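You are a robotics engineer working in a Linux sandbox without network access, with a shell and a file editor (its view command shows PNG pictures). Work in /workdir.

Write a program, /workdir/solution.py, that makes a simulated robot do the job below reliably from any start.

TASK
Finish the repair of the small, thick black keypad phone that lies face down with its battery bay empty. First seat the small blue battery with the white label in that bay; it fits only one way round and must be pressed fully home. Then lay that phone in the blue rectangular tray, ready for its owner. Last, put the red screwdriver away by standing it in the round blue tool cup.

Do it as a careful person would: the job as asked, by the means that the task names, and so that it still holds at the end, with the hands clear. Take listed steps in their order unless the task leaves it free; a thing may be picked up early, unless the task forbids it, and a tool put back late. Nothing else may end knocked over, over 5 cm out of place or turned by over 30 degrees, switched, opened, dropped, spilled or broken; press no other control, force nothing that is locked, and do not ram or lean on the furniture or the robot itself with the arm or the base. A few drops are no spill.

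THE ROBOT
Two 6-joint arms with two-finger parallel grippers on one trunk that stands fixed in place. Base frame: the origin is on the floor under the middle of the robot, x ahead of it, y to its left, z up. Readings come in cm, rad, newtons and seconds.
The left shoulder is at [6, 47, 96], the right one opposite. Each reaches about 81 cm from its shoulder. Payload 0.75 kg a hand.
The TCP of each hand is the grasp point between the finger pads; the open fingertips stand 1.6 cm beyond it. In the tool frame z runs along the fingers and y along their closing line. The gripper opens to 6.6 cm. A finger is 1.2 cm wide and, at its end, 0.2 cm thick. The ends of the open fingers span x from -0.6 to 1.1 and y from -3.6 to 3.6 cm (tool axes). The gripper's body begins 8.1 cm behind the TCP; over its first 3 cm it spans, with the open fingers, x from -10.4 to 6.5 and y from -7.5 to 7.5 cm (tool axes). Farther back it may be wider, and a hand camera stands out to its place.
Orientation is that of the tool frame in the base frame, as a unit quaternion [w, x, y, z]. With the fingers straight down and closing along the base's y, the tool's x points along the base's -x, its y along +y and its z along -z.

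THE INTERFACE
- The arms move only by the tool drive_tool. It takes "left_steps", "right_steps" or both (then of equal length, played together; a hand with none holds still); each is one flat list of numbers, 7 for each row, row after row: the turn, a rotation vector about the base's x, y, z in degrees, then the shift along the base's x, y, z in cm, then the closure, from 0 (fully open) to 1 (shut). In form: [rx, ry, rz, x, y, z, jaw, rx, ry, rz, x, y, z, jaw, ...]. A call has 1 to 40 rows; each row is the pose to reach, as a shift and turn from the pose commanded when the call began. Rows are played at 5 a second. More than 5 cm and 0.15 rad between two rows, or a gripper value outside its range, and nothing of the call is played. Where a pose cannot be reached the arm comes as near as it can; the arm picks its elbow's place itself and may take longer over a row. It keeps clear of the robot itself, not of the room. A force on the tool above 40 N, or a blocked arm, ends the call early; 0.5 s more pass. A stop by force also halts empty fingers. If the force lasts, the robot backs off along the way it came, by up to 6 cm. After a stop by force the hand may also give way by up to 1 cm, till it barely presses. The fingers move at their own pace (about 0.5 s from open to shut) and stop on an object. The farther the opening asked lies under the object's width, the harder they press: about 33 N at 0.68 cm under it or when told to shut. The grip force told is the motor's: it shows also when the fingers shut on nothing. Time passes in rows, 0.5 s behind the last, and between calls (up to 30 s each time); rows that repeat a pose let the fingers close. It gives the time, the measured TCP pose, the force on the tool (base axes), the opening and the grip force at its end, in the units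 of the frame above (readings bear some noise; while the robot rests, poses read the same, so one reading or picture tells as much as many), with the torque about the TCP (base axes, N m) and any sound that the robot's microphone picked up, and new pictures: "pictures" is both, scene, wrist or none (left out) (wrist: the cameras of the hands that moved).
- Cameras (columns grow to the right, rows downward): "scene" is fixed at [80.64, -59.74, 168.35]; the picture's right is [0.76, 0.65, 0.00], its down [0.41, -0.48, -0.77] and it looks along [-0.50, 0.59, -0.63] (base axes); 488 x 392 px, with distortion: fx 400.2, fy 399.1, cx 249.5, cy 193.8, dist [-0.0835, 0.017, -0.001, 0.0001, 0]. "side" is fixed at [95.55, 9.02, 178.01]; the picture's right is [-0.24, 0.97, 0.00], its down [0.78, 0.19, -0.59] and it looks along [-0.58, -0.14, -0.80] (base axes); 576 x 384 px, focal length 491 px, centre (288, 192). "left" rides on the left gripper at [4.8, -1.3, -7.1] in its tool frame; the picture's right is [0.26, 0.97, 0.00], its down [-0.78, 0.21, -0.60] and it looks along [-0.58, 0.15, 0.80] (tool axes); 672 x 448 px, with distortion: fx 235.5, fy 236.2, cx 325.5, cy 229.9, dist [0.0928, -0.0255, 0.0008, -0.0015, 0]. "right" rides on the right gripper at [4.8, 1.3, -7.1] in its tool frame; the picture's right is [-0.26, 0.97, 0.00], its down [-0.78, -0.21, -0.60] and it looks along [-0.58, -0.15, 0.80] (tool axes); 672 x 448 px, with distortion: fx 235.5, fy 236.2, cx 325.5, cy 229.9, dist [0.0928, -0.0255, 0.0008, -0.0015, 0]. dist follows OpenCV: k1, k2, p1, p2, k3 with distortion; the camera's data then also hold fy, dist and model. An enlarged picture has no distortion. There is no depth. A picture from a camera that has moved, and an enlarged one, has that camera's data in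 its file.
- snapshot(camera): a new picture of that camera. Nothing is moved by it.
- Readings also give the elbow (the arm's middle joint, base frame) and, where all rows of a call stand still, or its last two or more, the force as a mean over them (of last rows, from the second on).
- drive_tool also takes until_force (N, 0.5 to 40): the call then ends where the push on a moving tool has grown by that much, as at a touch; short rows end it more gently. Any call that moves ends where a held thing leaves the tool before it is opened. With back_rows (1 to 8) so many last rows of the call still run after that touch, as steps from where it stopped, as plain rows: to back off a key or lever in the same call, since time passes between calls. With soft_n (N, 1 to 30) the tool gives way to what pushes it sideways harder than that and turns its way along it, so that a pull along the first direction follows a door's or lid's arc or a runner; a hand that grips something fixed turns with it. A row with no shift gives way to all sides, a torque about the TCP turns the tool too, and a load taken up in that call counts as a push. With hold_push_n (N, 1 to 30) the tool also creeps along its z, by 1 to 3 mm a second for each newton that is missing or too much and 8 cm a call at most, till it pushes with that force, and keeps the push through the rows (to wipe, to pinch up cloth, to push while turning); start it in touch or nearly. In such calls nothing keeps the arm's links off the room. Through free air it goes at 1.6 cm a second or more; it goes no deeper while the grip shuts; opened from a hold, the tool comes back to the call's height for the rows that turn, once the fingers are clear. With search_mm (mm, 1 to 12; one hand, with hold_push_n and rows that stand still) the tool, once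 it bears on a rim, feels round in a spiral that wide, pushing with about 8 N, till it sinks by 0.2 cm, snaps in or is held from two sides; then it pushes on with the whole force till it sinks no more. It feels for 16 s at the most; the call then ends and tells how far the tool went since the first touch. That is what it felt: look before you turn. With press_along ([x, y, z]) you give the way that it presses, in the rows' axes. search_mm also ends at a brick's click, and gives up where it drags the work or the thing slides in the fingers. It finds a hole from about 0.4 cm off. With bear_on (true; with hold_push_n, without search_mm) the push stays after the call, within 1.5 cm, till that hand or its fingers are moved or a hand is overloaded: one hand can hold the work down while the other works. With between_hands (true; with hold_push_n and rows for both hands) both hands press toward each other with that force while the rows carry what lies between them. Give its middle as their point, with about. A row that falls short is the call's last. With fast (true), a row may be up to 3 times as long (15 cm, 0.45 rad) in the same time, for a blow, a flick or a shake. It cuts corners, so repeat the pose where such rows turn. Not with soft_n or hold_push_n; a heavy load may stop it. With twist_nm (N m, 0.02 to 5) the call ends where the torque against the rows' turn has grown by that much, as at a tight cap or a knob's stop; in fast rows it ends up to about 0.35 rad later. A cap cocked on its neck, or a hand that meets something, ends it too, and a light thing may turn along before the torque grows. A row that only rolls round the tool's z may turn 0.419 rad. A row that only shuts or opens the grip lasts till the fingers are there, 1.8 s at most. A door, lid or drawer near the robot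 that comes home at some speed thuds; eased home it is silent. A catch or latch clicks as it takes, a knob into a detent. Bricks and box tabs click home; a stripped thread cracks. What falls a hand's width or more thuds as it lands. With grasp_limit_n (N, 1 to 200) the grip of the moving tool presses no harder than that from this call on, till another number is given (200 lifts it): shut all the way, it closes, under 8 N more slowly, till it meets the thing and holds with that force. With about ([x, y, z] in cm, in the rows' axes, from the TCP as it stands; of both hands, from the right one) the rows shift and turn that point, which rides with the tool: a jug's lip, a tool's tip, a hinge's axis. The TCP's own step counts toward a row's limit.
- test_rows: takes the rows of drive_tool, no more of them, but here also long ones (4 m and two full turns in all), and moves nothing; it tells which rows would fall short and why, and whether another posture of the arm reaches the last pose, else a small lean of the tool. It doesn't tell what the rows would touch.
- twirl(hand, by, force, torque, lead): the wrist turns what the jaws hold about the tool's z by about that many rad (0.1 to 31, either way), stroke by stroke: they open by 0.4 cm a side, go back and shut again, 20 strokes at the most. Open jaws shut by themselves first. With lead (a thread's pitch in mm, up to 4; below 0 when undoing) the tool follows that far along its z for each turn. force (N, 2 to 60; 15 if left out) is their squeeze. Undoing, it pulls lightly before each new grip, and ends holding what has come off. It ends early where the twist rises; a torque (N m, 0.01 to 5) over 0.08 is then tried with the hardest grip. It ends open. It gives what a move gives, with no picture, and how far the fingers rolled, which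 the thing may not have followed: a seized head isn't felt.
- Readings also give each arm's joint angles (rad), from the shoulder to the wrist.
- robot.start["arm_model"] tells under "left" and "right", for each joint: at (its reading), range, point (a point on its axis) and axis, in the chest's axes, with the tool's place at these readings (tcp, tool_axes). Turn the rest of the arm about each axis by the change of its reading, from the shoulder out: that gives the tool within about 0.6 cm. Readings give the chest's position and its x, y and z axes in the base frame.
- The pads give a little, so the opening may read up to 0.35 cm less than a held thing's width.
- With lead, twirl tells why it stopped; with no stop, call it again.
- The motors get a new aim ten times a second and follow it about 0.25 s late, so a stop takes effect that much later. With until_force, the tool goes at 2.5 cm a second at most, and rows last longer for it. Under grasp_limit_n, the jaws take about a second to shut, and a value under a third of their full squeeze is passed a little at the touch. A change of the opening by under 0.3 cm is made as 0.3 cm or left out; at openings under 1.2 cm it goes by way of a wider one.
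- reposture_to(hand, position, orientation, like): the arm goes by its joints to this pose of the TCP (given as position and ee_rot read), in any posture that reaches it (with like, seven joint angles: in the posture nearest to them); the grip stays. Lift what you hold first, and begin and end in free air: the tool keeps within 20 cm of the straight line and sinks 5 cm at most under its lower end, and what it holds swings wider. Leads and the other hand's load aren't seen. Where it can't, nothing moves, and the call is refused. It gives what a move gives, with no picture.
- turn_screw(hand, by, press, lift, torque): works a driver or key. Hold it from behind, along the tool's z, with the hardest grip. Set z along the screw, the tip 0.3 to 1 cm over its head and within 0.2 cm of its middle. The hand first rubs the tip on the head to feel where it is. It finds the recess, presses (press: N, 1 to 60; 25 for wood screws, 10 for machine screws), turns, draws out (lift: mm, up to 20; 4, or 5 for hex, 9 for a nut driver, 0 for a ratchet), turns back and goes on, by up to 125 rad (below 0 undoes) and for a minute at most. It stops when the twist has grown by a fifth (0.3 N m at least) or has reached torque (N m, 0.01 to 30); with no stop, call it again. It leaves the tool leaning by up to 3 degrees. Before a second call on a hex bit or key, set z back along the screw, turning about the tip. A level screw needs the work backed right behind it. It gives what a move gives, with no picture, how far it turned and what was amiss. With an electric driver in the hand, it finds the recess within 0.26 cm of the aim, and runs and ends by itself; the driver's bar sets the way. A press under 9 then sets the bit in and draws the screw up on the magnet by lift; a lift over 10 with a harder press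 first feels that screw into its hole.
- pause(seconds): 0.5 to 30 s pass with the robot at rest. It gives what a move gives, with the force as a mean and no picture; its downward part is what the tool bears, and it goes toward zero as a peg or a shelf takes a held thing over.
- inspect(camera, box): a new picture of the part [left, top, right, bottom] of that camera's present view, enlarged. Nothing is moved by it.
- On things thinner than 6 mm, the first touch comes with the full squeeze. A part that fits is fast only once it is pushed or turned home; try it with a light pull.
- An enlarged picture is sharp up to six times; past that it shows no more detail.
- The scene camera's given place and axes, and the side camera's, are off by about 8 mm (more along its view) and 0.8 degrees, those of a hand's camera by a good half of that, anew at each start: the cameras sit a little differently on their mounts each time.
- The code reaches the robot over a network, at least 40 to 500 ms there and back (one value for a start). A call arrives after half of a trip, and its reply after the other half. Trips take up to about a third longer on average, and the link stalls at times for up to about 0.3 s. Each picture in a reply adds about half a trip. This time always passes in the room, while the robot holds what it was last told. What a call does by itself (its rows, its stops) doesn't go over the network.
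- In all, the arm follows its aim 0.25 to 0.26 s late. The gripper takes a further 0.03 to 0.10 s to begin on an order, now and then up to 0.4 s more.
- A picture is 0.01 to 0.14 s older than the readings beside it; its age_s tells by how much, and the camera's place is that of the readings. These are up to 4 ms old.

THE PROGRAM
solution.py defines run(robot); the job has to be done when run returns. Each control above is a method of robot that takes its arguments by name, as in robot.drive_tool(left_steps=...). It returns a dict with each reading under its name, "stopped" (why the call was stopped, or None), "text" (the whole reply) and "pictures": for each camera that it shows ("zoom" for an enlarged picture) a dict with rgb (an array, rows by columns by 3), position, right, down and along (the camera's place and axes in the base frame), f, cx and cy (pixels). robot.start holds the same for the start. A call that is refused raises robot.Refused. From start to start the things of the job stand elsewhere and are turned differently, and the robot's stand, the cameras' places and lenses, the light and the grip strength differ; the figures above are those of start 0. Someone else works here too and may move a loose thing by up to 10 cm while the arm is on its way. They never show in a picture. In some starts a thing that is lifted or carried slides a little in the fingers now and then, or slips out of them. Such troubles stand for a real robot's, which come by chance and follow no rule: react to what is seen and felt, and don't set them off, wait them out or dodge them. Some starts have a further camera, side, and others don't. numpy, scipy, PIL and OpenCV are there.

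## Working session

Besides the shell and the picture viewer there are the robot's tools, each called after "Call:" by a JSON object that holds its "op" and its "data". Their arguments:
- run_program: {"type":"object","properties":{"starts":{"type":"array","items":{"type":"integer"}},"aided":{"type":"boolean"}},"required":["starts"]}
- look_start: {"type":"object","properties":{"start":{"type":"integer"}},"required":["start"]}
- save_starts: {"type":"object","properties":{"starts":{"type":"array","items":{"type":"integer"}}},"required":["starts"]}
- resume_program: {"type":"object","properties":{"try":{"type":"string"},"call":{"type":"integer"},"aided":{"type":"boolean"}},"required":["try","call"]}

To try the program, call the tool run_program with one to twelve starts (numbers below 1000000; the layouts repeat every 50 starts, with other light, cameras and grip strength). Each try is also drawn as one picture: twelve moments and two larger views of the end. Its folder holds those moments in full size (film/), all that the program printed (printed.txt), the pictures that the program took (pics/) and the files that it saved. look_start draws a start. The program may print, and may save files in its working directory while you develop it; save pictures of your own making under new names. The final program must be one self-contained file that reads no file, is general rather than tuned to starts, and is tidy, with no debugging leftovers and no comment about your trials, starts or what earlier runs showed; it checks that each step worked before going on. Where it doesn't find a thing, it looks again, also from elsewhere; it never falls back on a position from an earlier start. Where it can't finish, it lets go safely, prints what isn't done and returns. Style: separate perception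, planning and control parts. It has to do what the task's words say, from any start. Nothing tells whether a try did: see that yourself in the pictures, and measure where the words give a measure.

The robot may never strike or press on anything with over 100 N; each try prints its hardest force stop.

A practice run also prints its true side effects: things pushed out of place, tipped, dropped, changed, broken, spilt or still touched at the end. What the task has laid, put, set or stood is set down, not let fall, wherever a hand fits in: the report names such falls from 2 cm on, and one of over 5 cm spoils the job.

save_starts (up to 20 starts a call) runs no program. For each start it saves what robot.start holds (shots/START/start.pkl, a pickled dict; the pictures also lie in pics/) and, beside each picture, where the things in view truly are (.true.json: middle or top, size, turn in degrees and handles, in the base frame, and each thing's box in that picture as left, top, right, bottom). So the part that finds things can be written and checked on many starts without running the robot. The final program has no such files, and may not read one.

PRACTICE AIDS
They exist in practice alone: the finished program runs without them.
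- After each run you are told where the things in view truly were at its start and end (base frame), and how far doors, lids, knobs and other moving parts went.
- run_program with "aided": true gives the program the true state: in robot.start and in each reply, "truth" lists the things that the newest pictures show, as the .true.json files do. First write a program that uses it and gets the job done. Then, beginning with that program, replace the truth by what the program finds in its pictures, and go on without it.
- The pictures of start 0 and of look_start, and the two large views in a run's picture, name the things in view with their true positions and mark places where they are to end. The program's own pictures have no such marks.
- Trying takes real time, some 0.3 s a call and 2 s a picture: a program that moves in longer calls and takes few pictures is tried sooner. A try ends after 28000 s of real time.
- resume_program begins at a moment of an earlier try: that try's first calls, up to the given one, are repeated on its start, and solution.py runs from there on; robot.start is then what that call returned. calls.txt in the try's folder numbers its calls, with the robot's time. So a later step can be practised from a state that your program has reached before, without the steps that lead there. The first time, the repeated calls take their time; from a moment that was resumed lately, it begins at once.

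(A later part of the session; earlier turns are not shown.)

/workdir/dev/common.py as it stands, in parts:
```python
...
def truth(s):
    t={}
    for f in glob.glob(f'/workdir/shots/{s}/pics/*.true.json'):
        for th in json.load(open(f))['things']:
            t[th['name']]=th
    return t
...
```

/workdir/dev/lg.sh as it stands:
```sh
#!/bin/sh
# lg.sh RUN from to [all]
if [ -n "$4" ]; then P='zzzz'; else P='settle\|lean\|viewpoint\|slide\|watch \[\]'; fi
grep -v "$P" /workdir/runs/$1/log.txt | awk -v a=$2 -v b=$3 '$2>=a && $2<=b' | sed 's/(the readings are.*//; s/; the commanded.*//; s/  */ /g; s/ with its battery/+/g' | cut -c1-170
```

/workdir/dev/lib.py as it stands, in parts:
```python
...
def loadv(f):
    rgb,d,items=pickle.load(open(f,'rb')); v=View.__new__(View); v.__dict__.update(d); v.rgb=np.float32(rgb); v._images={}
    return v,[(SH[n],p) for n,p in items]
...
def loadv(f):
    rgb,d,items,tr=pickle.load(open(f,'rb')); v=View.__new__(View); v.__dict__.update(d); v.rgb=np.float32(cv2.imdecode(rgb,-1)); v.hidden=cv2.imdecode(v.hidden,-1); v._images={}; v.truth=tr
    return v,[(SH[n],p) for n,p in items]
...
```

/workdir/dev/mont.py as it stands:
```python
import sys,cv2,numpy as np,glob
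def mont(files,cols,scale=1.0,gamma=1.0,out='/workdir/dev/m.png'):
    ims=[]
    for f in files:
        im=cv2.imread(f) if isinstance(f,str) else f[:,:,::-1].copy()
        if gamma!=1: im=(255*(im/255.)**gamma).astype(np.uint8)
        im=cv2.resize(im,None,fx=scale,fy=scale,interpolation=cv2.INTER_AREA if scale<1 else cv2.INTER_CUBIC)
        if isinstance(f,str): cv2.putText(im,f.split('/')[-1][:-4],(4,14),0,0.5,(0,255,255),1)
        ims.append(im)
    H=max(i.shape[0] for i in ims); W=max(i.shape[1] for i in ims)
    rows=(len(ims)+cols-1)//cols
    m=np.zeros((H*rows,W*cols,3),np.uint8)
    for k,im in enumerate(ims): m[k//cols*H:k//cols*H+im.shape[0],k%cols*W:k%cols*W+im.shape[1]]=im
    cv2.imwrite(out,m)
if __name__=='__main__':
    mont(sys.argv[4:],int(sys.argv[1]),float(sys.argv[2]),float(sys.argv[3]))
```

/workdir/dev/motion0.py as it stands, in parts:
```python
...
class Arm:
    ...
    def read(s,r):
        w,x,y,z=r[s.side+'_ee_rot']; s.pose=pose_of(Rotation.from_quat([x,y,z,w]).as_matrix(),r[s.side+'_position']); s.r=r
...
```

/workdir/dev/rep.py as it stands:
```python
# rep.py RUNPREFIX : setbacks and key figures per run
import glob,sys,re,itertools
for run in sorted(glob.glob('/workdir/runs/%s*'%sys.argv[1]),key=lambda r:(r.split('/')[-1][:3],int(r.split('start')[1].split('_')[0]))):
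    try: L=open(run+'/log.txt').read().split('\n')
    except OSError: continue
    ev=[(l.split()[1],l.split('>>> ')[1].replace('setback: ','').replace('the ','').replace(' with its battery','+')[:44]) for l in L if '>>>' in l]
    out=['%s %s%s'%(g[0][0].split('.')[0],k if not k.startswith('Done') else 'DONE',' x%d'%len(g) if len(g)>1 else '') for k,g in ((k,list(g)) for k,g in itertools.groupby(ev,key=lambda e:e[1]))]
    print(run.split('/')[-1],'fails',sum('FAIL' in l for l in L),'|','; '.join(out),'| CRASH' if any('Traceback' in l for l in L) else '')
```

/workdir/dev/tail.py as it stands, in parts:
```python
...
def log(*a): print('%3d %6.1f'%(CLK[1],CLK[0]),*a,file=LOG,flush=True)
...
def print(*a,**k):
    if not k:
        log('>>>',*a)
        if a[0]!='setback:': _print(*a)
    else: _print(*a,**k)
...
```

```bash
cd /workdir/dev; python3 rep.py 021; ./lg.sh 021_start101 0 400 | grep "BAY\|TRAY\|HEARD\|Loaded" | tail -8
```

```text
021_start100 fails 2 | 256 DONE 
021_start101 fails 3 | 24 battery has moved; 283 DONE 
021_start102 fails 4 | 302 DONE 
021_start104 fails 1 | 83 battery slipped out of fingers; 331 DONE 
021_start112 fails 3 | 208 screwdriver has moved; 326 DONE 
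021_start115 fails 0 | 47 battery slipped out of fingers x2; 302 phone+ slipped out of fingers; 486 DONE 
021_start122 fails 1 | 316 DONE 
021_start131 fails 2 | 45 battery slipped out of fingers; 338 DONE 
021_start133 fails 0 | 243 screwdriver slipped out of fingers; 372 DONE 
021_start135 fails 8 | 32 phone has moved; 118 battery slipped out of fingers; 420 DONE 
021_start138 fails 1 | 320 DONE 
021_start148 fails 18 | 78 phone cannot be seen from near; 115 phone slipped out of fingers; 350 DONE 
 86 124.7 HEARD snap
 92 131.1 BAY True [ 0.02 -0.01 0.04 -0.46 0.24 1.63]
 92 131.1 TRAY False [ 1.91 15.89 0. -0. -0. -147.77]
 97 151.2 v034_Loaded doubt 2.2854996792339626 sup 0.90 seen 1.00 delta [ 0.02 -0.09 0.21 -0.6 2.65 -2.42] TRUE err (-0.2 0.2 -2.3) foot 90.0
106 156.7 v039_Loaded doubt 0.8 sup 0.89 seen 0.98 delta [ 0.06 -0.02 0.11 -0.63 0.25 0.24] TRUE err (0.2 0.3 -2.1) foot 90.0
113 163.4 v042_Loaded doubt 0.3 sup 0.90 seen 0.93 delta [ 0.06 -0.01 0.02 -0.09 -0.18 0.17] TRUE err (0.3 0.3 -1.9) foot 90.0
132 192.3 v049_Loaded doubt 2.4482581491044093 sup 0.81 seen 0.96 delta [-0.12 0.05 -0.04 -0.01 1.17 -0.45] TRUE err (0.0 0.4 0.4) foot 90.4
132 192.3 TRAY True [ 0.06 -0.02 0.43 -1.14 -0.11 179.5 ]
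```

View /workdir/runs/021_start101/film.png

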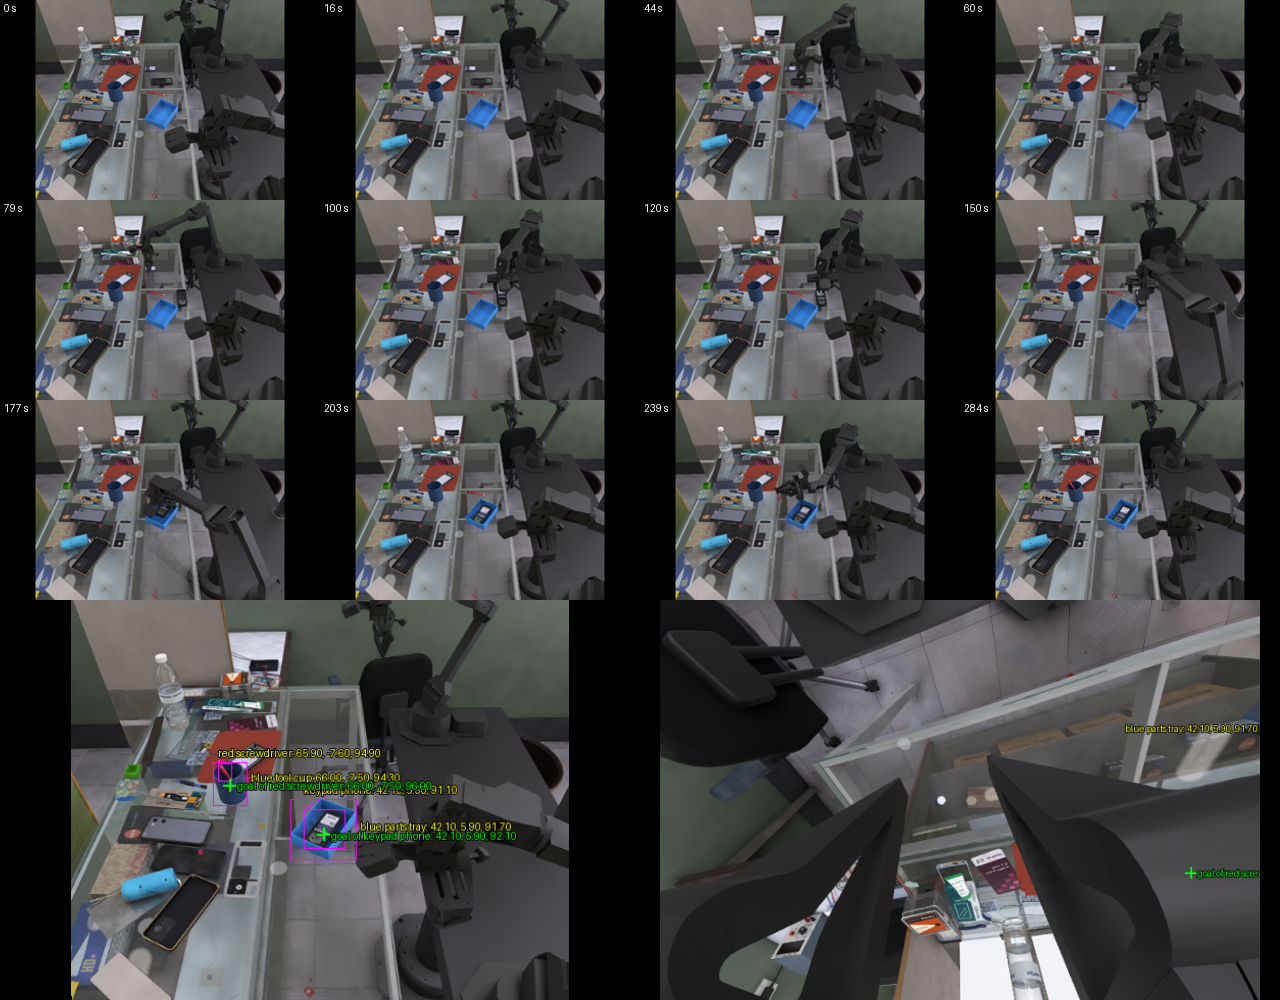

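```bash
cd /workdir; tail -14 runs/021_start135/calls.txt | cut -c1-200; tail -22 runs/021_start135/log.txt | cut -c1-170; cd dev; python3 - <<'E'
from lib import *
v,it=loadv(sorted(glob.glob('/workdir/runs/021_start135/v*_red*'))[-1]); print(v.truth['red screwdriver'],v.truth['blue tool cup'])
E
```

```text
228 389.0 s inspect
229 389.4 s inspect
230 397.9 s drive_tool
231 398.1 s inspect
232 398.5 s inspect
233 399.0 s inspect
234 403.8 s drive_tool
235 406.2 s drive_tool
236 407.5 s drive_tool
237 413.5 s drive_tool
238 420.3 s drive_tool
239 420.6 s inspect
240 421.0 s inspect
241 421.4 s inspect
226  382.1 v078_held sup 0.80 seen 1.00 delta [-0.02 -0.03  0.01 -0.34  0.    0.43]
226  382.1 PLAN screwdriver left cost 1.2 y -3.7 tilt -24 roll 0 cam +1 goal tilt 59
226  382.1   viewpoint ['cup'] [-8.89  0.    2.  ]
227  388.7   travel left [ 50.45  12.22 103.06] err [-0.09 -0.06 -0.12] 0.2 q [-0.51  0.43  1.5  -1.15  0.51  1.39]
228  388.7 v079_Cup doubt 3.159188957051166 sup 0.98 seen 0.73 delta [-0.14  0.17 -0.03  0.16 -0.27 -1.52] TRUE err (0.1 0.8 -152.1) foot 90.0
228  388.7   lean left [ 1.08  1.17 -0.21] dz -0.13
229  388.7 v080_held sup 0.84 seen 1.00 delta [ 0.04  0.1   0.06  0.2   0.   -0.07]
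229  388.7 PLAN screwdriver left cost 1.2 y -3.8 tilt -24 roll 0 cam +1 goal tilt 59
230  397.9   travel left [ 59.14  12.29 110.15] err [ 0.23 -0.04 -0.15] 0.6 q [-0.41  0.67  0.91 -0.82  0.79  1.01]
232  397.9 v081_Cup doubt 2.0 sup 0.98 seen 0.98 delta [-0.13  0.31 -0.78 -0.99 -0.55 -4.08] TRUE err (1.4 -1.8 -158.1) foot 90.0
232  397.9   watch []
233  397.9 v082_held sup 0.82 seen 1.00 delta [-0.01 -0.    0.02 -0.07  0.01  0.11]
233  397.9   settle [ 0.22 -0.01 -0.15] 0.7 h 9.89
234  403.8     slide [-0.14 -0.04  0.3 ] 0.4
235  406.2     slide [-0.19 -0.05 -0.09] 0.3
235  406.2   settle [-0.19 -0.05 -0.09] 0.3 h 0.95
236  407.5 LET GO
237  413.5     slide [ 0.37  0.03 -0.28] 0.3
238  420.3   travel left [ 25.    40.89 113.  ] err [0.23 0.02 0.95] 1.2 q [-0.31 -0.3   1.57  0.    1.85 -0.3 ]
240  420.3 v083_Cup doubt 2.0 sup 1.00 seen 1.00 delta [-0.06  0.23 -0.5  -0.59 -0.27  3.7 ] TRUE err (1.5 -1.8 -138.2) foot 90.0
241  420.3 v084_red red 2.16
241  420.3 >>> Done: the battery is home, the phone lies in the tray and the screwdriver stands in the cup.
{'name': 'red screwdriver', 'centre': [59.2, 11.2, 94.9], 'size': [1.0, 10.3, 0.9], 'yaw': 22.0, 'tilt': 51, 'foot_top_z': [90.6, 99.2]} {'name': 'blue tool cup', 'centre': [59.2, 11.3, 94.3], 'size': [7.6, 7.4, 8.5], 'yaw': 150.0, 'tilt': 0, 'foot_top_z': [90.0, 98.5]}
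```

```bash
cd /workdir; cat > solution.py <<'E'
import numpy as np
def tr(robot,tag):
    r=robot.snapshot(camera='left'); T={t['name']:t for t in r['truth']}
    if 'red screwdriver' not in T or 'blue tool cup' not in T:
        r=robot.snapshot(camera='scene'); T.update({t['name']:t for t in r['truth']})
    s=T.get('red screwdriver'); c=T.get('blue tool cup')
    print(tag,r.get('clock'),s and (np.round(np.array(s['centre'])-c['centre']+[0,0,4.3],1).tolist(),90-s['tilt'],s['foot_top_z']))
def run(robot):
    tr(robot,'before')
    for op in (1.3,1.8,2.6,3.9):
        robot.drive_tool(left_steps=[0,0,0,0,0,0,1-op/6.6]*2); tr(robot,op)
    for i in range(3):
        robot.pause(seconds=2); tr(robot,'wait')
    from scipy.spatial.transform import Rotation as R
    w,x,y,z=robot.start['left_ee_rot']; d=-8*R.from_quat([x,y,z,w]).as_matrix()[:,2]+[0,0,1.5]
    robot.drive_tool(left_steps=sum([[0,0,0,*(d*k/8),1-3.9/6.6] for k in range(1,9)],[])); tr(robot,'away')
    for i in range(3):
        robot.pause(seconds=10); tr(robot,'wait')
E
```

```text
(no output)
```

Call:
{"op": "resume_program", "data": {"try": "021_start135", "call": 235, "aided": true}}

```text
start 135: the program ran to its end; ended at 459 s after 23 calls; force stops 0; side effects: none; picture: runs/022_start135/film.png
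truly, at the start (base frame, cm): keypad phone middle [37.9, -14.3, 90.7], turned -113.0 degrees; blue parts tray middle [41.8, 16.9, 91.7], turned 175.0 degrees; red screwdriver middle [49.1, -0.5, 90.5], turned -58.0 degrees; blue tool cup middle [59.2, 11.3, 94.3], turned 150.0 degrees; swivel cap middle [44.1, -3.5, 90.6], turned to -0.0 degrees (shut 0.0, open 360.0); blue battery middle [49.0, -23.0, 90.3], turned -90.0 degrees; silver middle frame middle [59.6, 26.2, 90.3], turned -2.0 degrees
truly, at the end (base frame, cm): keypad phone middle [41.7, 16.8, 91.1], turned -5.0 degrees; blue parts tray middle [41.8, 16.9, 91.7], turned 175.0 degrees; red screwdriver middle [59.2, 11.3, 94.9], turned 22.0 degrees; blue tool cup middle [59.2, 11.3, 94.3], turned 150.0 degrees; swivel cap middle [60.6, 7.9, 99.4], turned to -0.9 degrees (shut 0.0, open 360.0); silver middle frame middle [59.6, 26.2, 90.3], turned -2.0 degrees; blue battery middle [41.6, 15.3, 91.5], turned -5.0 degrees; red peel tab middle [70.7, 22.2, 90.9], turned -161.0 degrees; tweezers leg middle [71.7, 9.1, 90.4], turned to 3.0 degrees (shut 0.0, open 3.0); black phone middle [72.9, 24.6, 90.4], turned -99.0 degrees; power button middle [74.0, 20.7, 90.4], slid to -0.0 (shut 0.0, open 0.1); straight tweezers middle [71.4, 9.1, 90.1], turned -99.0 degrees; grey phone middle [78.0, 15.2, 90.5], turned -98.0 degrees; gold-edged phone case middle [71.5, 37.6, 90.5], turned -25.0 degrees; swivel cap middle [74.4, -0.6, 90.6], turned to 0.0 degrees (shut 0.0, open 360.0); blue glue remover middle [79.5, 32.2, 92.1], turned -70.0 degrees
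truly, parts that move: swivel cap turns from 0 (shut) to 360 (open) degrees: -0 at the start, -0 to -0 on the way, -0 at the end; swivel cap turns from 0 (shut) to 360 (open) degrees: -0 at the start, -0 to -0 on the way, -0 at the end; swivel cap turns from 0 (shut) to 360 (open) degrees: 0 at the start, 0 to 0 on the way, 0 at the end; tweezers leg turns from 0 (shut) to 3 (open) degrees: 3 at the start, 3 to 3 on the way, 3 at the end; swivel cap turns from 0 (shut) to 360 (open) degrees: -0.1 at the start, -0.1 to -0.1 on the way, -0.1 at the end; swivel cap turns from 0 (shut) to 360 (open) degrees: -0.1 at the start, -0.1 to -0.1 on the way, -0.1 at the end; swivel cap turns from 0 (shut) to 360 (open) degrees: -0.1 at the start, -0.1 to -0.1 on the way, -0.1 at the end; swivel cap turns from 0 (shut) to 360 (open) degrees: -0.1 at the start, -0.1 to -0.1 on the way, -0.1 at the end
before None ([-0.2, 0.1, 6.1], 7, [90.9, 101.2])
1.3 None ([0.0, 0.0, 4.9], 39, [90.6, 99.2])
1.8 None ([0.0, 0.0, 4.9], 39, [90.6, 99.2])
2.6 None ([0.0, 0.0, 4.9], 39, [90.6, 99.2])
3.9 None ([0.0, 0.0, 4.9], 39, [90.6, 99.2])
wait None ([0.0, 0.0, 4.9], 39, [90.6, 99.2])
wait None ([0.0, 0.0, 4.9], 39, [90.6, 99.2])
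wait None ([0.0, 0.0, 4.9], 39, [90.6, 99.2])
away None ([0.0, 0.0, 4.9], 39, [90.6, 99.2])
wait None ([0.0, 0.0, 4.9], 39, [90.6, 99.2])
wait None ([0.0, 0.0, 4.9], 39, [90.6, 99.2])
wait None ([0.0, 0.0, 4.9], 39, [90.6, 99.2])
```

```bash
cd /workdir; python3 - <<'E'
import sys; sys.path.insert(0,'dev')
from lib import *
for r in sorted(glob.glob('/workdir/runs/02[01]_*')):
    v,it=loadv(sorted(glob.glob(r+'/v*_red*'))[-1]); s=v.truth['red screwdriver']; c=v.truth['blue tool cup']
    L=open(r+'/log.txt').read().split('\n'); i=max(k for k,l in enumerate(L) if 'LET GO' in l)
    plan=[l for l in L if 'PLAN screw' in l][-1]
    h=sorted(glob.glob(r+'/v*_held*'))[-1]; vh,ih=loadv(h); p=ih[0][1]
    print(r[-8:],90-s['tilt'],s['foot_top_z'],np.round(np.array(s['centre'])-c['centre'],1)[:2],'| lean before',90-vh.truth['red screwdriver']['tilt'],L[i-1][-7:],plan[28:], L[i-1][:4])
E
cat > solution.py <<'E'
import numpy as np
def tr(robot,tag):
    r=robot.snapshot(camera='left'); T={t['name']:t for t in r['truth']}
    if 'red screwdriver' not in T or 'blue tool cup' not in T:
        r=robot.snapshot(camera='scene'); T.update({t['name']:t for t in r['truth']})
    s=T.get('red screwdriver'); c=T.get('blue tool cup')
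    print(tag,s and (np.round(np.array(s['centre'])-c['centre']+[0,0,4.3],1).tolist(),90-s['tilt'],s['foot_top_z']))
def run(robot):
    tr(robot,'before')
    for k in range(4):
        r=robot.drive_tool(left_steps=[0,0,0,0,0,-0.5,1]*2); tr(robot,('down',r['left_position'],r['left_wrist_force']))
    for op in (1.3,3.9):
        robot.drive_tool(left_steps=[0,0,0,0,0,0,1-op/6.6]*2); tr(robot,op)
E
```

```text
_start18 22 [90.7, 100.6] [ 0.9 -1.7] | lean before 7  h 1.04 left cost 1.4 y -3.9 tilt -17 roll -0 cam +1 goal tilt 66 217 
_start20 -32 [90.5, 99.3] [0. 0.] | lean before 13  h 1.70 left cost 2.4 y -3.9 tilt 3 roll -0 cam +1 goal tilt 79 129 
_start35 25 [90.7, 100.4] [ 0.8 -1.4] | lean before 5  h 1.13 left cost 1.2 y -3.9 tilt -22 roll 0 cam +1 goal tilt 61 399 
_start37 -17 [90.7, 100.8] [-2.1  0.4] | lean before -4  h 1.17 left cost 1.5 y -4.4 tilt -11 roll 0 cam +1 goal tilt 79 177 
_start38 19 [90.7, 100.7] [ 1.  -1.6] | lean before 10  h 0.81 left cost 2.2 y -3.9 tilt 0 roll 0 cam +1 goal tilt 76 189 
_start39 -32 [90.5, 99.3] [0. 0.] | lean before 6  h 1.18 left cost 1.4 y -4.0 tilt -9 roll -0 cam +1 goal tilt 74 164 
_start41 35 [90.5, 99.3] [0. 0.] | lean before 13  h 1.00 left cost 2.1 y -4.3 tilt 3 roll 0 cam +1 goal tilt 79 168 
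_start42 16 [90.7, 100.8] [1.9 0. ] | lean before 12  h 1.83 right cost 2.3 y -3.6 tilt -1 roll 11 cam +1 goal tilt 75 162 
_start43 38 [90.6, 99.3] [0.1 0.1] | lean before 10  h 0.99 left cost 1.6 y -4.6 tilt 1 roll 0 cam +1 goal tilt 84 214 
_start44 39 [90.6, 99.2] [0.  0.1] | lean before 11  h 1.09 left cost 1.7 y -4.5 tilt 1 roll -0 cam +1 goal tilt 77 182 
_start45 -30 [90.5, 99.4] [ 0.1 -0.6] | lean before -8  h 1.25 right cost 1.8 y -4.3 tilt -23 roll -0 cam +1 goal tilt 74 155 
_start46 11 [90.6, 100.7] [ 1.3 -1.3] | lean before 7  h 1.11 left cost 1.4 y -3.8 tilt -15 roll -0 cam +1 goal tilt 68 170 
start100 21 [90.7, 100.7] [ 0.9 -1.8] | lean before 7  h 1.00 left cost 1.3 y -3.8 tilt -18 roll -0 cam +1 goal tilt 65 143 
start101 -14 [90.5, 99.3] [-0.1 -0.1] | lean before 13  h 1.56 right cost 3.6 y -4.5 tilt 14 roll -0 cam +1 goal tilt 90 171 
start102 35 [90.5, 99.3] [0.1 0. ] | lean before 7  h 1.18 left cost 1.3 y -3.7 tilt -18 roll -0 cam +1 goal tilt 65 178 
start104 39 [90.6, 99.2] [-0.2 -0.3] | lean before 20  h 1.81 left cost 6.3 y -4.0 tilt 15 roll -11 cam +1 goal tilt 84 221 
start112 24 [90.5, 99.4] [0.2 0.3] | lean before 3  h 1.04 left cost 1.5 y -3.9 tilt -10 roll -0 cam +1 goal tilt 73 194 
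start115 30 [90.5, 99.3] [0.1 0.2] | lean before 3  h 0.99 left cost 1.2 y -4.5 tilt -12 roll 0 cam +1 goal tilt 71 282 
start122 9 [90.7, 101.0] [ 0.6 -2.3] | lean before 6  h 1.67 left cost 3.2 y -4.7 tilt 10 roll 0 cam +1 goal tilt 93 195 
start131 -33 [90.5, 99.3] [-0.1 -0.2] | lean before -1  h 1.10 left cost 2.9 y -2.9 tilt -24 roll -0 cam +1 goal tilt 66 195 
start133 23 [90.5, 99.4] [0.1 0. ] | lean before 8  h 1.05 left cost 1.3 y -3.9 tilt -18 roll 0 cam +1 goal tilt 65 196 
start135 39 [90.6, 99.2] [ 0.  -0.1] | lean before 7  h 0.95 left cost 1.2 y -3.8 tilt -24 roll 0 cam +1 goal tilt 59 235 
start138 21 [90.7, 100.7] [ 0.8 -1.8] | lean before 6  h 1.16 left cost 1.6 y -3.8 tilt -8 roll -0 cam +1 goal tilt 75 159 
start148 18 [90.7, 100.7] [ 1.7 -0.8] | lean before 3  h 0.96 left cost 1.3 y -4.0 tilt -13 roll -0 cam +1 goal tilt 70 218 
```

Call:
{"op": "resume_program", "data": {"try": "021_start135", "call": 235, "aided": true}}

```text
start 135: the program ran to its end; ended at 417 s after 13 calls; force stops 0; side effects: none; picture: runs/023_start135/film.png
truly, at the start (base frame, cm): keypad phone middle [37.9, -14.3, 90.7], turned -113.0 degrees; blue parts tray middle [41.8, 16.9, 91.7], turned 175.0 degrees; red screwdriver middle [49.1, -0.5, 90.5], turned -58.0 degrees; blue tool cup middle [59.2, 11.3, 94.3], turned 150.0 degrees; swivel cap middle [44.1, -3.5, 90.6], turned to -0.0 degrees (shut 0.0, open 360.0); blue battery middle [49.0, -23.0, 90.3], turned -90.0 degrees; silver middle frame middle [59.6, 26.2, 90.3], turned -2.0 degrees
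truly, at the end (base frame, cm): keypad phone middle [41.7, 16.8, 91.1], turned -5.0 degrees; blue parts tray middle [41.8, 16.9, 91.7], turned 175.0 degrees; red screwdriver middle [59.1, 11.3, 94.9], turned 19.0 degrees; blue tool cup middle [59.2, 11.3, 94.3], turned 150.0 degrees; swivel cap middle [59.8, 7.7, 99.4], turned to -0.8 degrees (shut 0.0, open 360.0); tweezers leg middle [71.7, 9.1, 90.4], turned to 3.0 degrees (shut 0.0, open 3.0); straight tweezers middle [71.4, 9.1, 90.1], turned -99.0 degrees; silver middle frame middle [59.6, 26.2, 90.3], turned -2.0 degrees; blue battery middle [41.6, 15.3, 91.5], turned -5.0 degrees; black phone middle [72.9, 24.6, 90.4], turned -99.0 degrees; grey phone middle [78.0, 15.2, 90.5], turned -98.0 degrees; swivel cap middle [74.4, -0.6, 90.6], turned to 0.0 degrees (shut 0.0, open 360.0); opened phone middle [64.9, -11.1, 90.8], turned -36.0 degrees; phone battery middle [64.2, -12.1, 90.7], turned -36.0 degrees; replacement screen middle [81.6, 3.5, 90.1], turned -97.0 degrees; black screwdriver middle [80.4, -2.5, 90.6], turned -108.0 degrees
truly, parts that move: swivel cap turns from 0 (shut) to 360 (open) degrees: -0 at the start, -0 to -0 on the way, -0 at the end; swivel cap turns from 0 (shut) to 360 (open) degrees: -0.9 at the start, -0.9 to -0.9 on the way, -0.9 at the end; tweezers leg turns from 0 (shut) to 3 (open) degrees: 3 at the start, 3 to 3 on the way, 3 at the end; swivel cap turns from 0 (shut) to 360 (open) degrees: 0 at the start, 0 to 0 on the way, 0 at the end; swivel cap turns from 0 (shut) to 360 (open) degrees: -0.9 at the start, -0.9 to -0.9 on the way, -0.9 at the end; swivel cap turns from 0 (shut) to 360 (open) degrees: -0.9 at the start, -0.9 to -0.9 on the way, -0.9 at the end; swivel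 cap turns from 0 (shut) to 360 (open) degrees: -0.9 at the start, -0.9 to -0.9 on the way, -0.9 at the end; swivel cap turns from 0 (shut) to 360 (open) degrees: -0.9 at the start, -0.9 to -0.9 on the way, -0.9 at the end
before ([-0.2, 0.1, 6.1], 7, [90.9, 101.2])
('down', [58.95, 12.16, 101.34], [0.7, -1.0, 2.1]) ([-0.1, 0.0, 6.2], 7, [91.0, 101.4])
('down', [59.01, 12.19, 101.16], [5.7, -2.0, 5.8]) ([0.0, 0.0, 6.0], 6, [90.8, 101.2])
('down', [59.06, 12.16, 101.12], [7.9, -3.0, 6.8]) ([0.0, 0.0, 6.0], 6, [90.8, 101.2])
('down', [59.06, 12.12, 101.08], [6.4, -2.8, 8.2]) ([0.0, 0.0, 6.1], 7, [90.8, 101.2])
1.3 ([-0.1, 0.0, 4.9], 39, [90.6, 99.2])
3.9 ([-0.1, 0.0, 4.9], 39, [90.6, 99.2])
```

```bash
cd /workdir; cat > solution.py <<'E'
import numpy as np
from scipy.spatial.transform import Rotation as R
def tr(robot,tag):
    r=robot.snapshot(camera='left'); T={t['name']:t for t in r['truth']}
    if 'red screwdriver' not in T or 'blue tool cup' not in T:
        r=robot.snapshot(camera='scene'); T.update({t['name']:t for t in r['truth']})
    s=T.get('red screwdriver'); c=T.get('blue tool cup')
    print(tag,s and (np.round(np.array(s['centre'])-c['centre']+[0,0,4.3],1).tolist(),s['foot_top_z']),c['centre'])
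def run(robot):
    w,x,y,z=robot.start['left_ee_rot']; d=R.from_quat([x,y,z,w]).as_matrix()[:,2]*[1,1,0]; d/=np.linalg.norm(d)
    p0=np.array(robot.start['left_position']); p=p0; goal=p0+1.3*d
    tr(robot,('before',d.round(2).tolist()))
    for k in range(4):
        r=robot.drive_tool(left_steps=[0,0,0,*(goal-p)*1.2,1]*3); p=np.array(r['left_position'])
    tr(robot,('moved',(p-p0).round(2).tolist()))
    for op in (2.4,):
        robot.drive_tool(left_steps=[0,0,0,0,0,0,1-op/6.6]*2); tr(robot,op)
E
```

```text
(no output)
```

Call:
{"op": "resume_program", "data": {"try": "021_start135", "call": 235, "aided": true}}

```text
start 135: the program ran to its end; ended at 415 s after 8 calls; force stops 0; side effects: none; picture: runs/024_start135/film.png
truly, at the start (base frame, cm): keypad phone middle [37.9, -14.3, 90.7], turned -113.0 degrees; blue parts tray middle [41.8, 16.9, 91.7], turned 175.0 degrees; red screwdriver middle [49.1, -0.5, 90.5], turned -58.0 degrees; blue tool cup middle [59.2, 11.3, 94.3], turned 150.0 degrees; swivel cap middle [44.1, -3.5, 90.6], turned to -0.0 degrees (shut 0.0, open 360.0); blue battery middle [49.0, -23.0, 90.3], turned -90.0 degrees; silver middle frame middle [59.6, 26.2, 90.3], turned -2.0 degrees
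truly, at the end (base frame, cm): keypad phone middle [41.7, 16.8, 91.1], turned -5.0 degrees; blue parts tray middle [41.8, 16.9, 91.7], turned 175.0 degrees; red screwdriver middle [59.9, 9.2, 95.8], turned 26.0 degrees; blue tool cup middle [59.2, 11.3, 94.3], turned 150.0 degrees; swivel cap middle [60.3, 7.6, 101.3], turned to -0.9 degrees (shut 0.0, open 360.0); tweezers leg middle [71.7, 9.1, 90.4], turned to 3.0 degrees (shut 0.0, open 3.0); straight tweezers middle [71.4, 9.1, 90.1], turned -99.0 degrees; silver middle frame middle [59.6, 26.2, 90.3], turned -2.0 degrees; blue battery middle [41.6, 15.3, 91.5], turned -5.0 degrees; swivel cap middle [74.4, -0.6, 90.6], turned to 0.0 degrees (shut 0.0, open 360.0); grey phone middle [78.0, 15.2, 90.5], turned -98.0 degrees; black phone middle [72.9, 24.6, 90.4], turned -99.0 degrees; opened phone middle [64.9, -11.1, 90.8], turned -36.0 degrees; phone battery middle [64.2, -12.1, 90.7], turned -36.0 degrees; black screwdriver middle [80.4, -2.5, 90.6], turned -108.0 degrees; replacement screen middle [81.6, 3.5, 90.1], turned -97.0 degrees
truly, parts that move: swivel cap turns from 0 (shut) to 360 (open) degrees: -0 at the start, -0 to -0 on the way, -0 at the end; swivel cap turns from 0 (shut) to 360 (open) degrees: -0.9 at the start, -0.9 to -0.9 on the way, -0.9 at the end; tweezers leg turns from 0 (shut) to 3 (open) degrees: 3 at the start, 3 to 3 on the way, 3 at the end; swivel cap turns from 0 (shut) to 360 (open) degrees: 0 at the start, 0 to 0 on the way, 0 at the end; swivel cap turns from 0 (shut) to 360 (open) degrees: -0.9 at the start, -0.9 to -0.9 on the way, -0.9 at the end; swivel cap turns from 0 (shut) to 360 (open) degrees: -0.9 at the start, -0.9 to -0.9 on the way, -0.9 at the end; swivel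 cap turns from 0 (shut) to 360 (open) degrees: -0.9 at the start, -0.9 to -0.9 on the way, -0.9 at the end; swivel cap turns from 0 (shut) to 360 (open) degrees: -0.9 at the start, -0.9 to -0.9 on the way, -0.9 at the end
('before', [0.5, -0.87, -0.0]) ([-0.2, 0.1, 6.1], [90.9, 101.2]) [59.2, 11.3, 94.3]
('moved', [0.64, -1.11, -0.07]) ([0.5, -1.1, 6.0], [90.8, 101.2]) [59.2, 11.3, 94.3]
2.4 ([0.7, -2.1, 5.8], [90.7, 100.9]) [59.2, 11.3, 94.3]
```

Call:
{"op": "resume_program", "data": {"try": "021_start133", "call": 196, "aided": true}}

```text
start 133: the program ran to its end; ended at 367 s after 8 calls; force stops 0; side effects: none; picture: runs/025_start133/film.png
truly, at the start (base frame, cm): keypad phone middle [34.9, -9.6, 90.7], turned -74.0 degrees; blue parts tray middle [32.4, 18.9, 91.7], turned -109.0 degrees; red screwdriver middle [38.8, -0.5, 90.5], turned 73.0 degrees; blue tool cup middle [54.1, 12.7, 94.3], turned -2.0 degrees; blue battery middle [44.0, -23.0, 90.3], turned -90.0 degrees; swivel cap middle [44.3, -2.2, 90.6], turned to -0.0 degrees (shut 0.0, open 360.0); silver middle frame middle [54.6, 26.2, 90.3], turned -2.0 degrees; phone battery middle [59.2, -12.1, 90.7], turned -36.0 degrees; opened phone middle [59.9, -11.1, 90.8], turned -36.0 degrees; red work mat top [61.3, -22.3, 90.3], turned -90.0 degrees
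truly, at the end (base frame, cm): keypad phone middle [32.4, 18.9, 91.1], turned -109.0 degrees; blue parts tray middle [32.4, 18.9, 91.7], turned -109.0 degrees; red screwdriver middle [53.2, 11.3, 95.6], turned -6.0 degrees; blue tool cup middle [54.1, 12.7, 94.3], turned -2.0 degrees; swivel cap middle [51.0, 10.1, 100.8], turned to 0.2 degrees (shut 0.0, open 360.0); tweezers leg middle [66.7, 9.1, 90.4], turned to 3.0 degrees (shut 0.0, open 3.0); straight tweezers middle [66.4, 9.1, 90.1], turned -99.0 degrees; red peel tab middle [65.7, 22.2, 90.9], turned -161.0 degrees; silver middle frame middle [54.6, 26.2, 90.3], turned -2.0 degrees; black phone middle [67.9, 24.6, 90.4], turned -99.0 degrees; grey phone middle [73.0, 15.2, 90.5], turned -98.0 degrees; swivel cap middle [69.4, -0.6, 90.6], turned to 0.0 degrees (shut 0.0, open 360.0); opened phone middle [59.9, -11.1, 90.8], turned -36.0 degrees; replacement screen middle [76.6, 3.5, 90.1], turned -97.0 degrees; black screwdriver middle [75.4, -2.5, 90.6], turned -108.0 degrees; blue battery middle [30.9, 19.4, 91.5], turned -109.0 degrees
truly, parts that move: swivel cap turns from 0 (shut) to 360 (open) degrees: -0 at the start, -0 to 0.6 on the way, 0.6 at the end; swivel cap turns from 0 (shut) to 360 (open) degrees: -0 at the start, -1.4 to -0 on the way, -1.4 at the end; swivel cap turns from 0 (shut) to 360 (open) degrees: 0 at the start, 0 to 0 on the way, 0 at the end; tweezers leg turns from 0 (shut) to 3 (open) degrees: 3 at the start, 3 to 3 on the way, 3 at the end; swivel cap turns from 0 (shut) to 360 (open) degrees: -0.7 at the start, -0.7 to -0.7 on the way, -0.7 at the end; swivel cap turns from 0 (shut) to 360 (open) degrees: 0 at the start, 0 to 0 on the way, 0 at the end; swivel cap turns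 from 0 (shut) to 360 (open) degrees: -1.1 at the start, -1.1 to -1.1 on the way, -1.1 at the end; swivel cap turns from 0 (shut) to 360 (open) degrees: -1.2 at the start, -1.2 to -1.2 on the way, -1.2 at the end
('before', [0.39, -0.92, -0.0]) ([0.4, 0.3, 6.2], [91.0, 101.4]) [54.1, 12.7, 94.3]
('moved', [0.59, -1.16, -0.19]) ([1.1, -0.9, 6.0], [90.8, 101.2]) [54.1, 12.7, 94.3]
2.4 ([-0.9, -1.4, 5.6], [90.6, 100.5]) [54.1, 12.7, 94.3]
```

Call:
{"op": "resume_program", "data": {"try": "021_start102", "call": 178, "aided": true}}

```text
start 102: the program ran to its end; ended at 296 s after 8 calls; force stops 0; side effects: none; picture: runs/026_start102/film.png
truly, at the start (base frame, cm): keypad phone middle [36.6, -8.8, 90.7], turned -88.0 degrees; blue parts tray middle [33.0, 19.2, 91.7], turned -167.0 degrees; red screwdriver middle [40.7, 4.7, 90.5], turned 36.0 degrees; blue tool cup middle [54.2, 10.3, 94.3], turned 50.0 degrees; blue battery middle [44.0, -23.0, 90.3], turned -90.0 degrees; swivel cap middle [44.1, 0.1, 90.6], turned to -0.0 degrees (shut 0.0, open 360.0); silver middle frame middle [54.6, 26.2, 90.3], turned -2.0 degrees; phone battery middle [59.2, -12.1, 90.7], turned -36.0 degrees; opened phone middle [59.9, -11.1, 90.8], turned -36.0 degrees; red work mat top [61.3, -22.3, 90.3], turned -90.0 degrees
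truly, at the end (base frame, cm): keypad phone middle [33.0, 19.2, 91.1], turned 13.0 degrees; blue parts tray middle [33.0, 19.2, 91.7], turned -167.0 degrees; red screwdriver middle [53.8, 8.2, 95.8], turned 21.0 degrees; blue tool cup middle [54.2, 10.3, 94.3], turned 51.0 degrees; swivel cap middle [52.8, 6.6, 101.3], turned to 0.8 degrees (shut 0.0, open 360.0); tweezers leg middle [66.7, 9.1, 90.4], turned to 3.0 degrees (shut 0.0, open 3.0); straight tweezers middle [66.4, 9.1, 90.1], turned -99.0 degrees; red peel tab middle [65.7, 22.2, 90.9], turned -161.0 degrees; silver middle frame middle [54.6, 26.2, 90.3], turned -2.0 degrees; swivel cap middle [69.4, -0.6, 90.6], turned to 0.0 degrees (shut 0.0, open 360.0); grey phone middle [73.0, 15.2, 90.5], turned -98.0 degrees; black phone middle [68.0, 24.5, 90.4], turned -99.0 degrees; opened phone middle [59.9, -11.1, 90.8], turned -36.0 degrees; phone battery middle [59.2, -12.1, 90.7], turned -36.0 degrees; blue battery middle [33.4, 17.7, 91.5], turned 13.0 degrees; black screwdriver middle [75.4, -2.5, 90.6], turned -108.0 degrees
truly, parts that move: swivel cap turns from 0 (shut) to 360 (open) degrees: -0 at the start, -0 to -0 on the way, -0 at the end; swivel cap turns from 0 (shut) to 360 (open) degrees: -0 at the start, -0 to -0 on the way, -0 at the end; swivel cap turns from 0 (shut) to 360 (open) degrees: 0 at the start, 0 to 0 on the way, 0 at the end; tweezers leg turns from 0 (shut) to 3 (open) degrees: 3 at the start, 3 to 3 on the way, 3 at the end; swivel cap turns from 0 (shut) to 360 (open) degrees: -16.6 at the start, -16.6 to -16.6 on the way, -16.6 at the end; swivel cap turns from 0 (shut) to 360 (open) degrees: -16.6 at the start, -16.6 to -16.6 on the way, -16.6 at the end; swivel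 cap turns from 0 (shut) to 360 (open) degrees: -16.6 at the start, -16.6 to -16.6 on the way, -16.6 at the end; swivel cap turns from 0 (shut) to 360 (open) degrees: -16.6 at the start, -16.6 to -16.6 on the way, -16.6 at the end
('before', [0.31, -0.95, -0.0]) ([0.1, 0.0, 6.3], [91.1, 101.5]) [54.2, 10.3, 94.3]
('moved', [0.36, -1.29, -0.15]) ([0.5, -1.3, 6.2], [91.0, 101.3]) [54.2, 10.3, 94.3]
2.4 ([-0.4, -2.1, 5.8], [90.7, 100.9]) [54.2, 10.3, 94.3]
```

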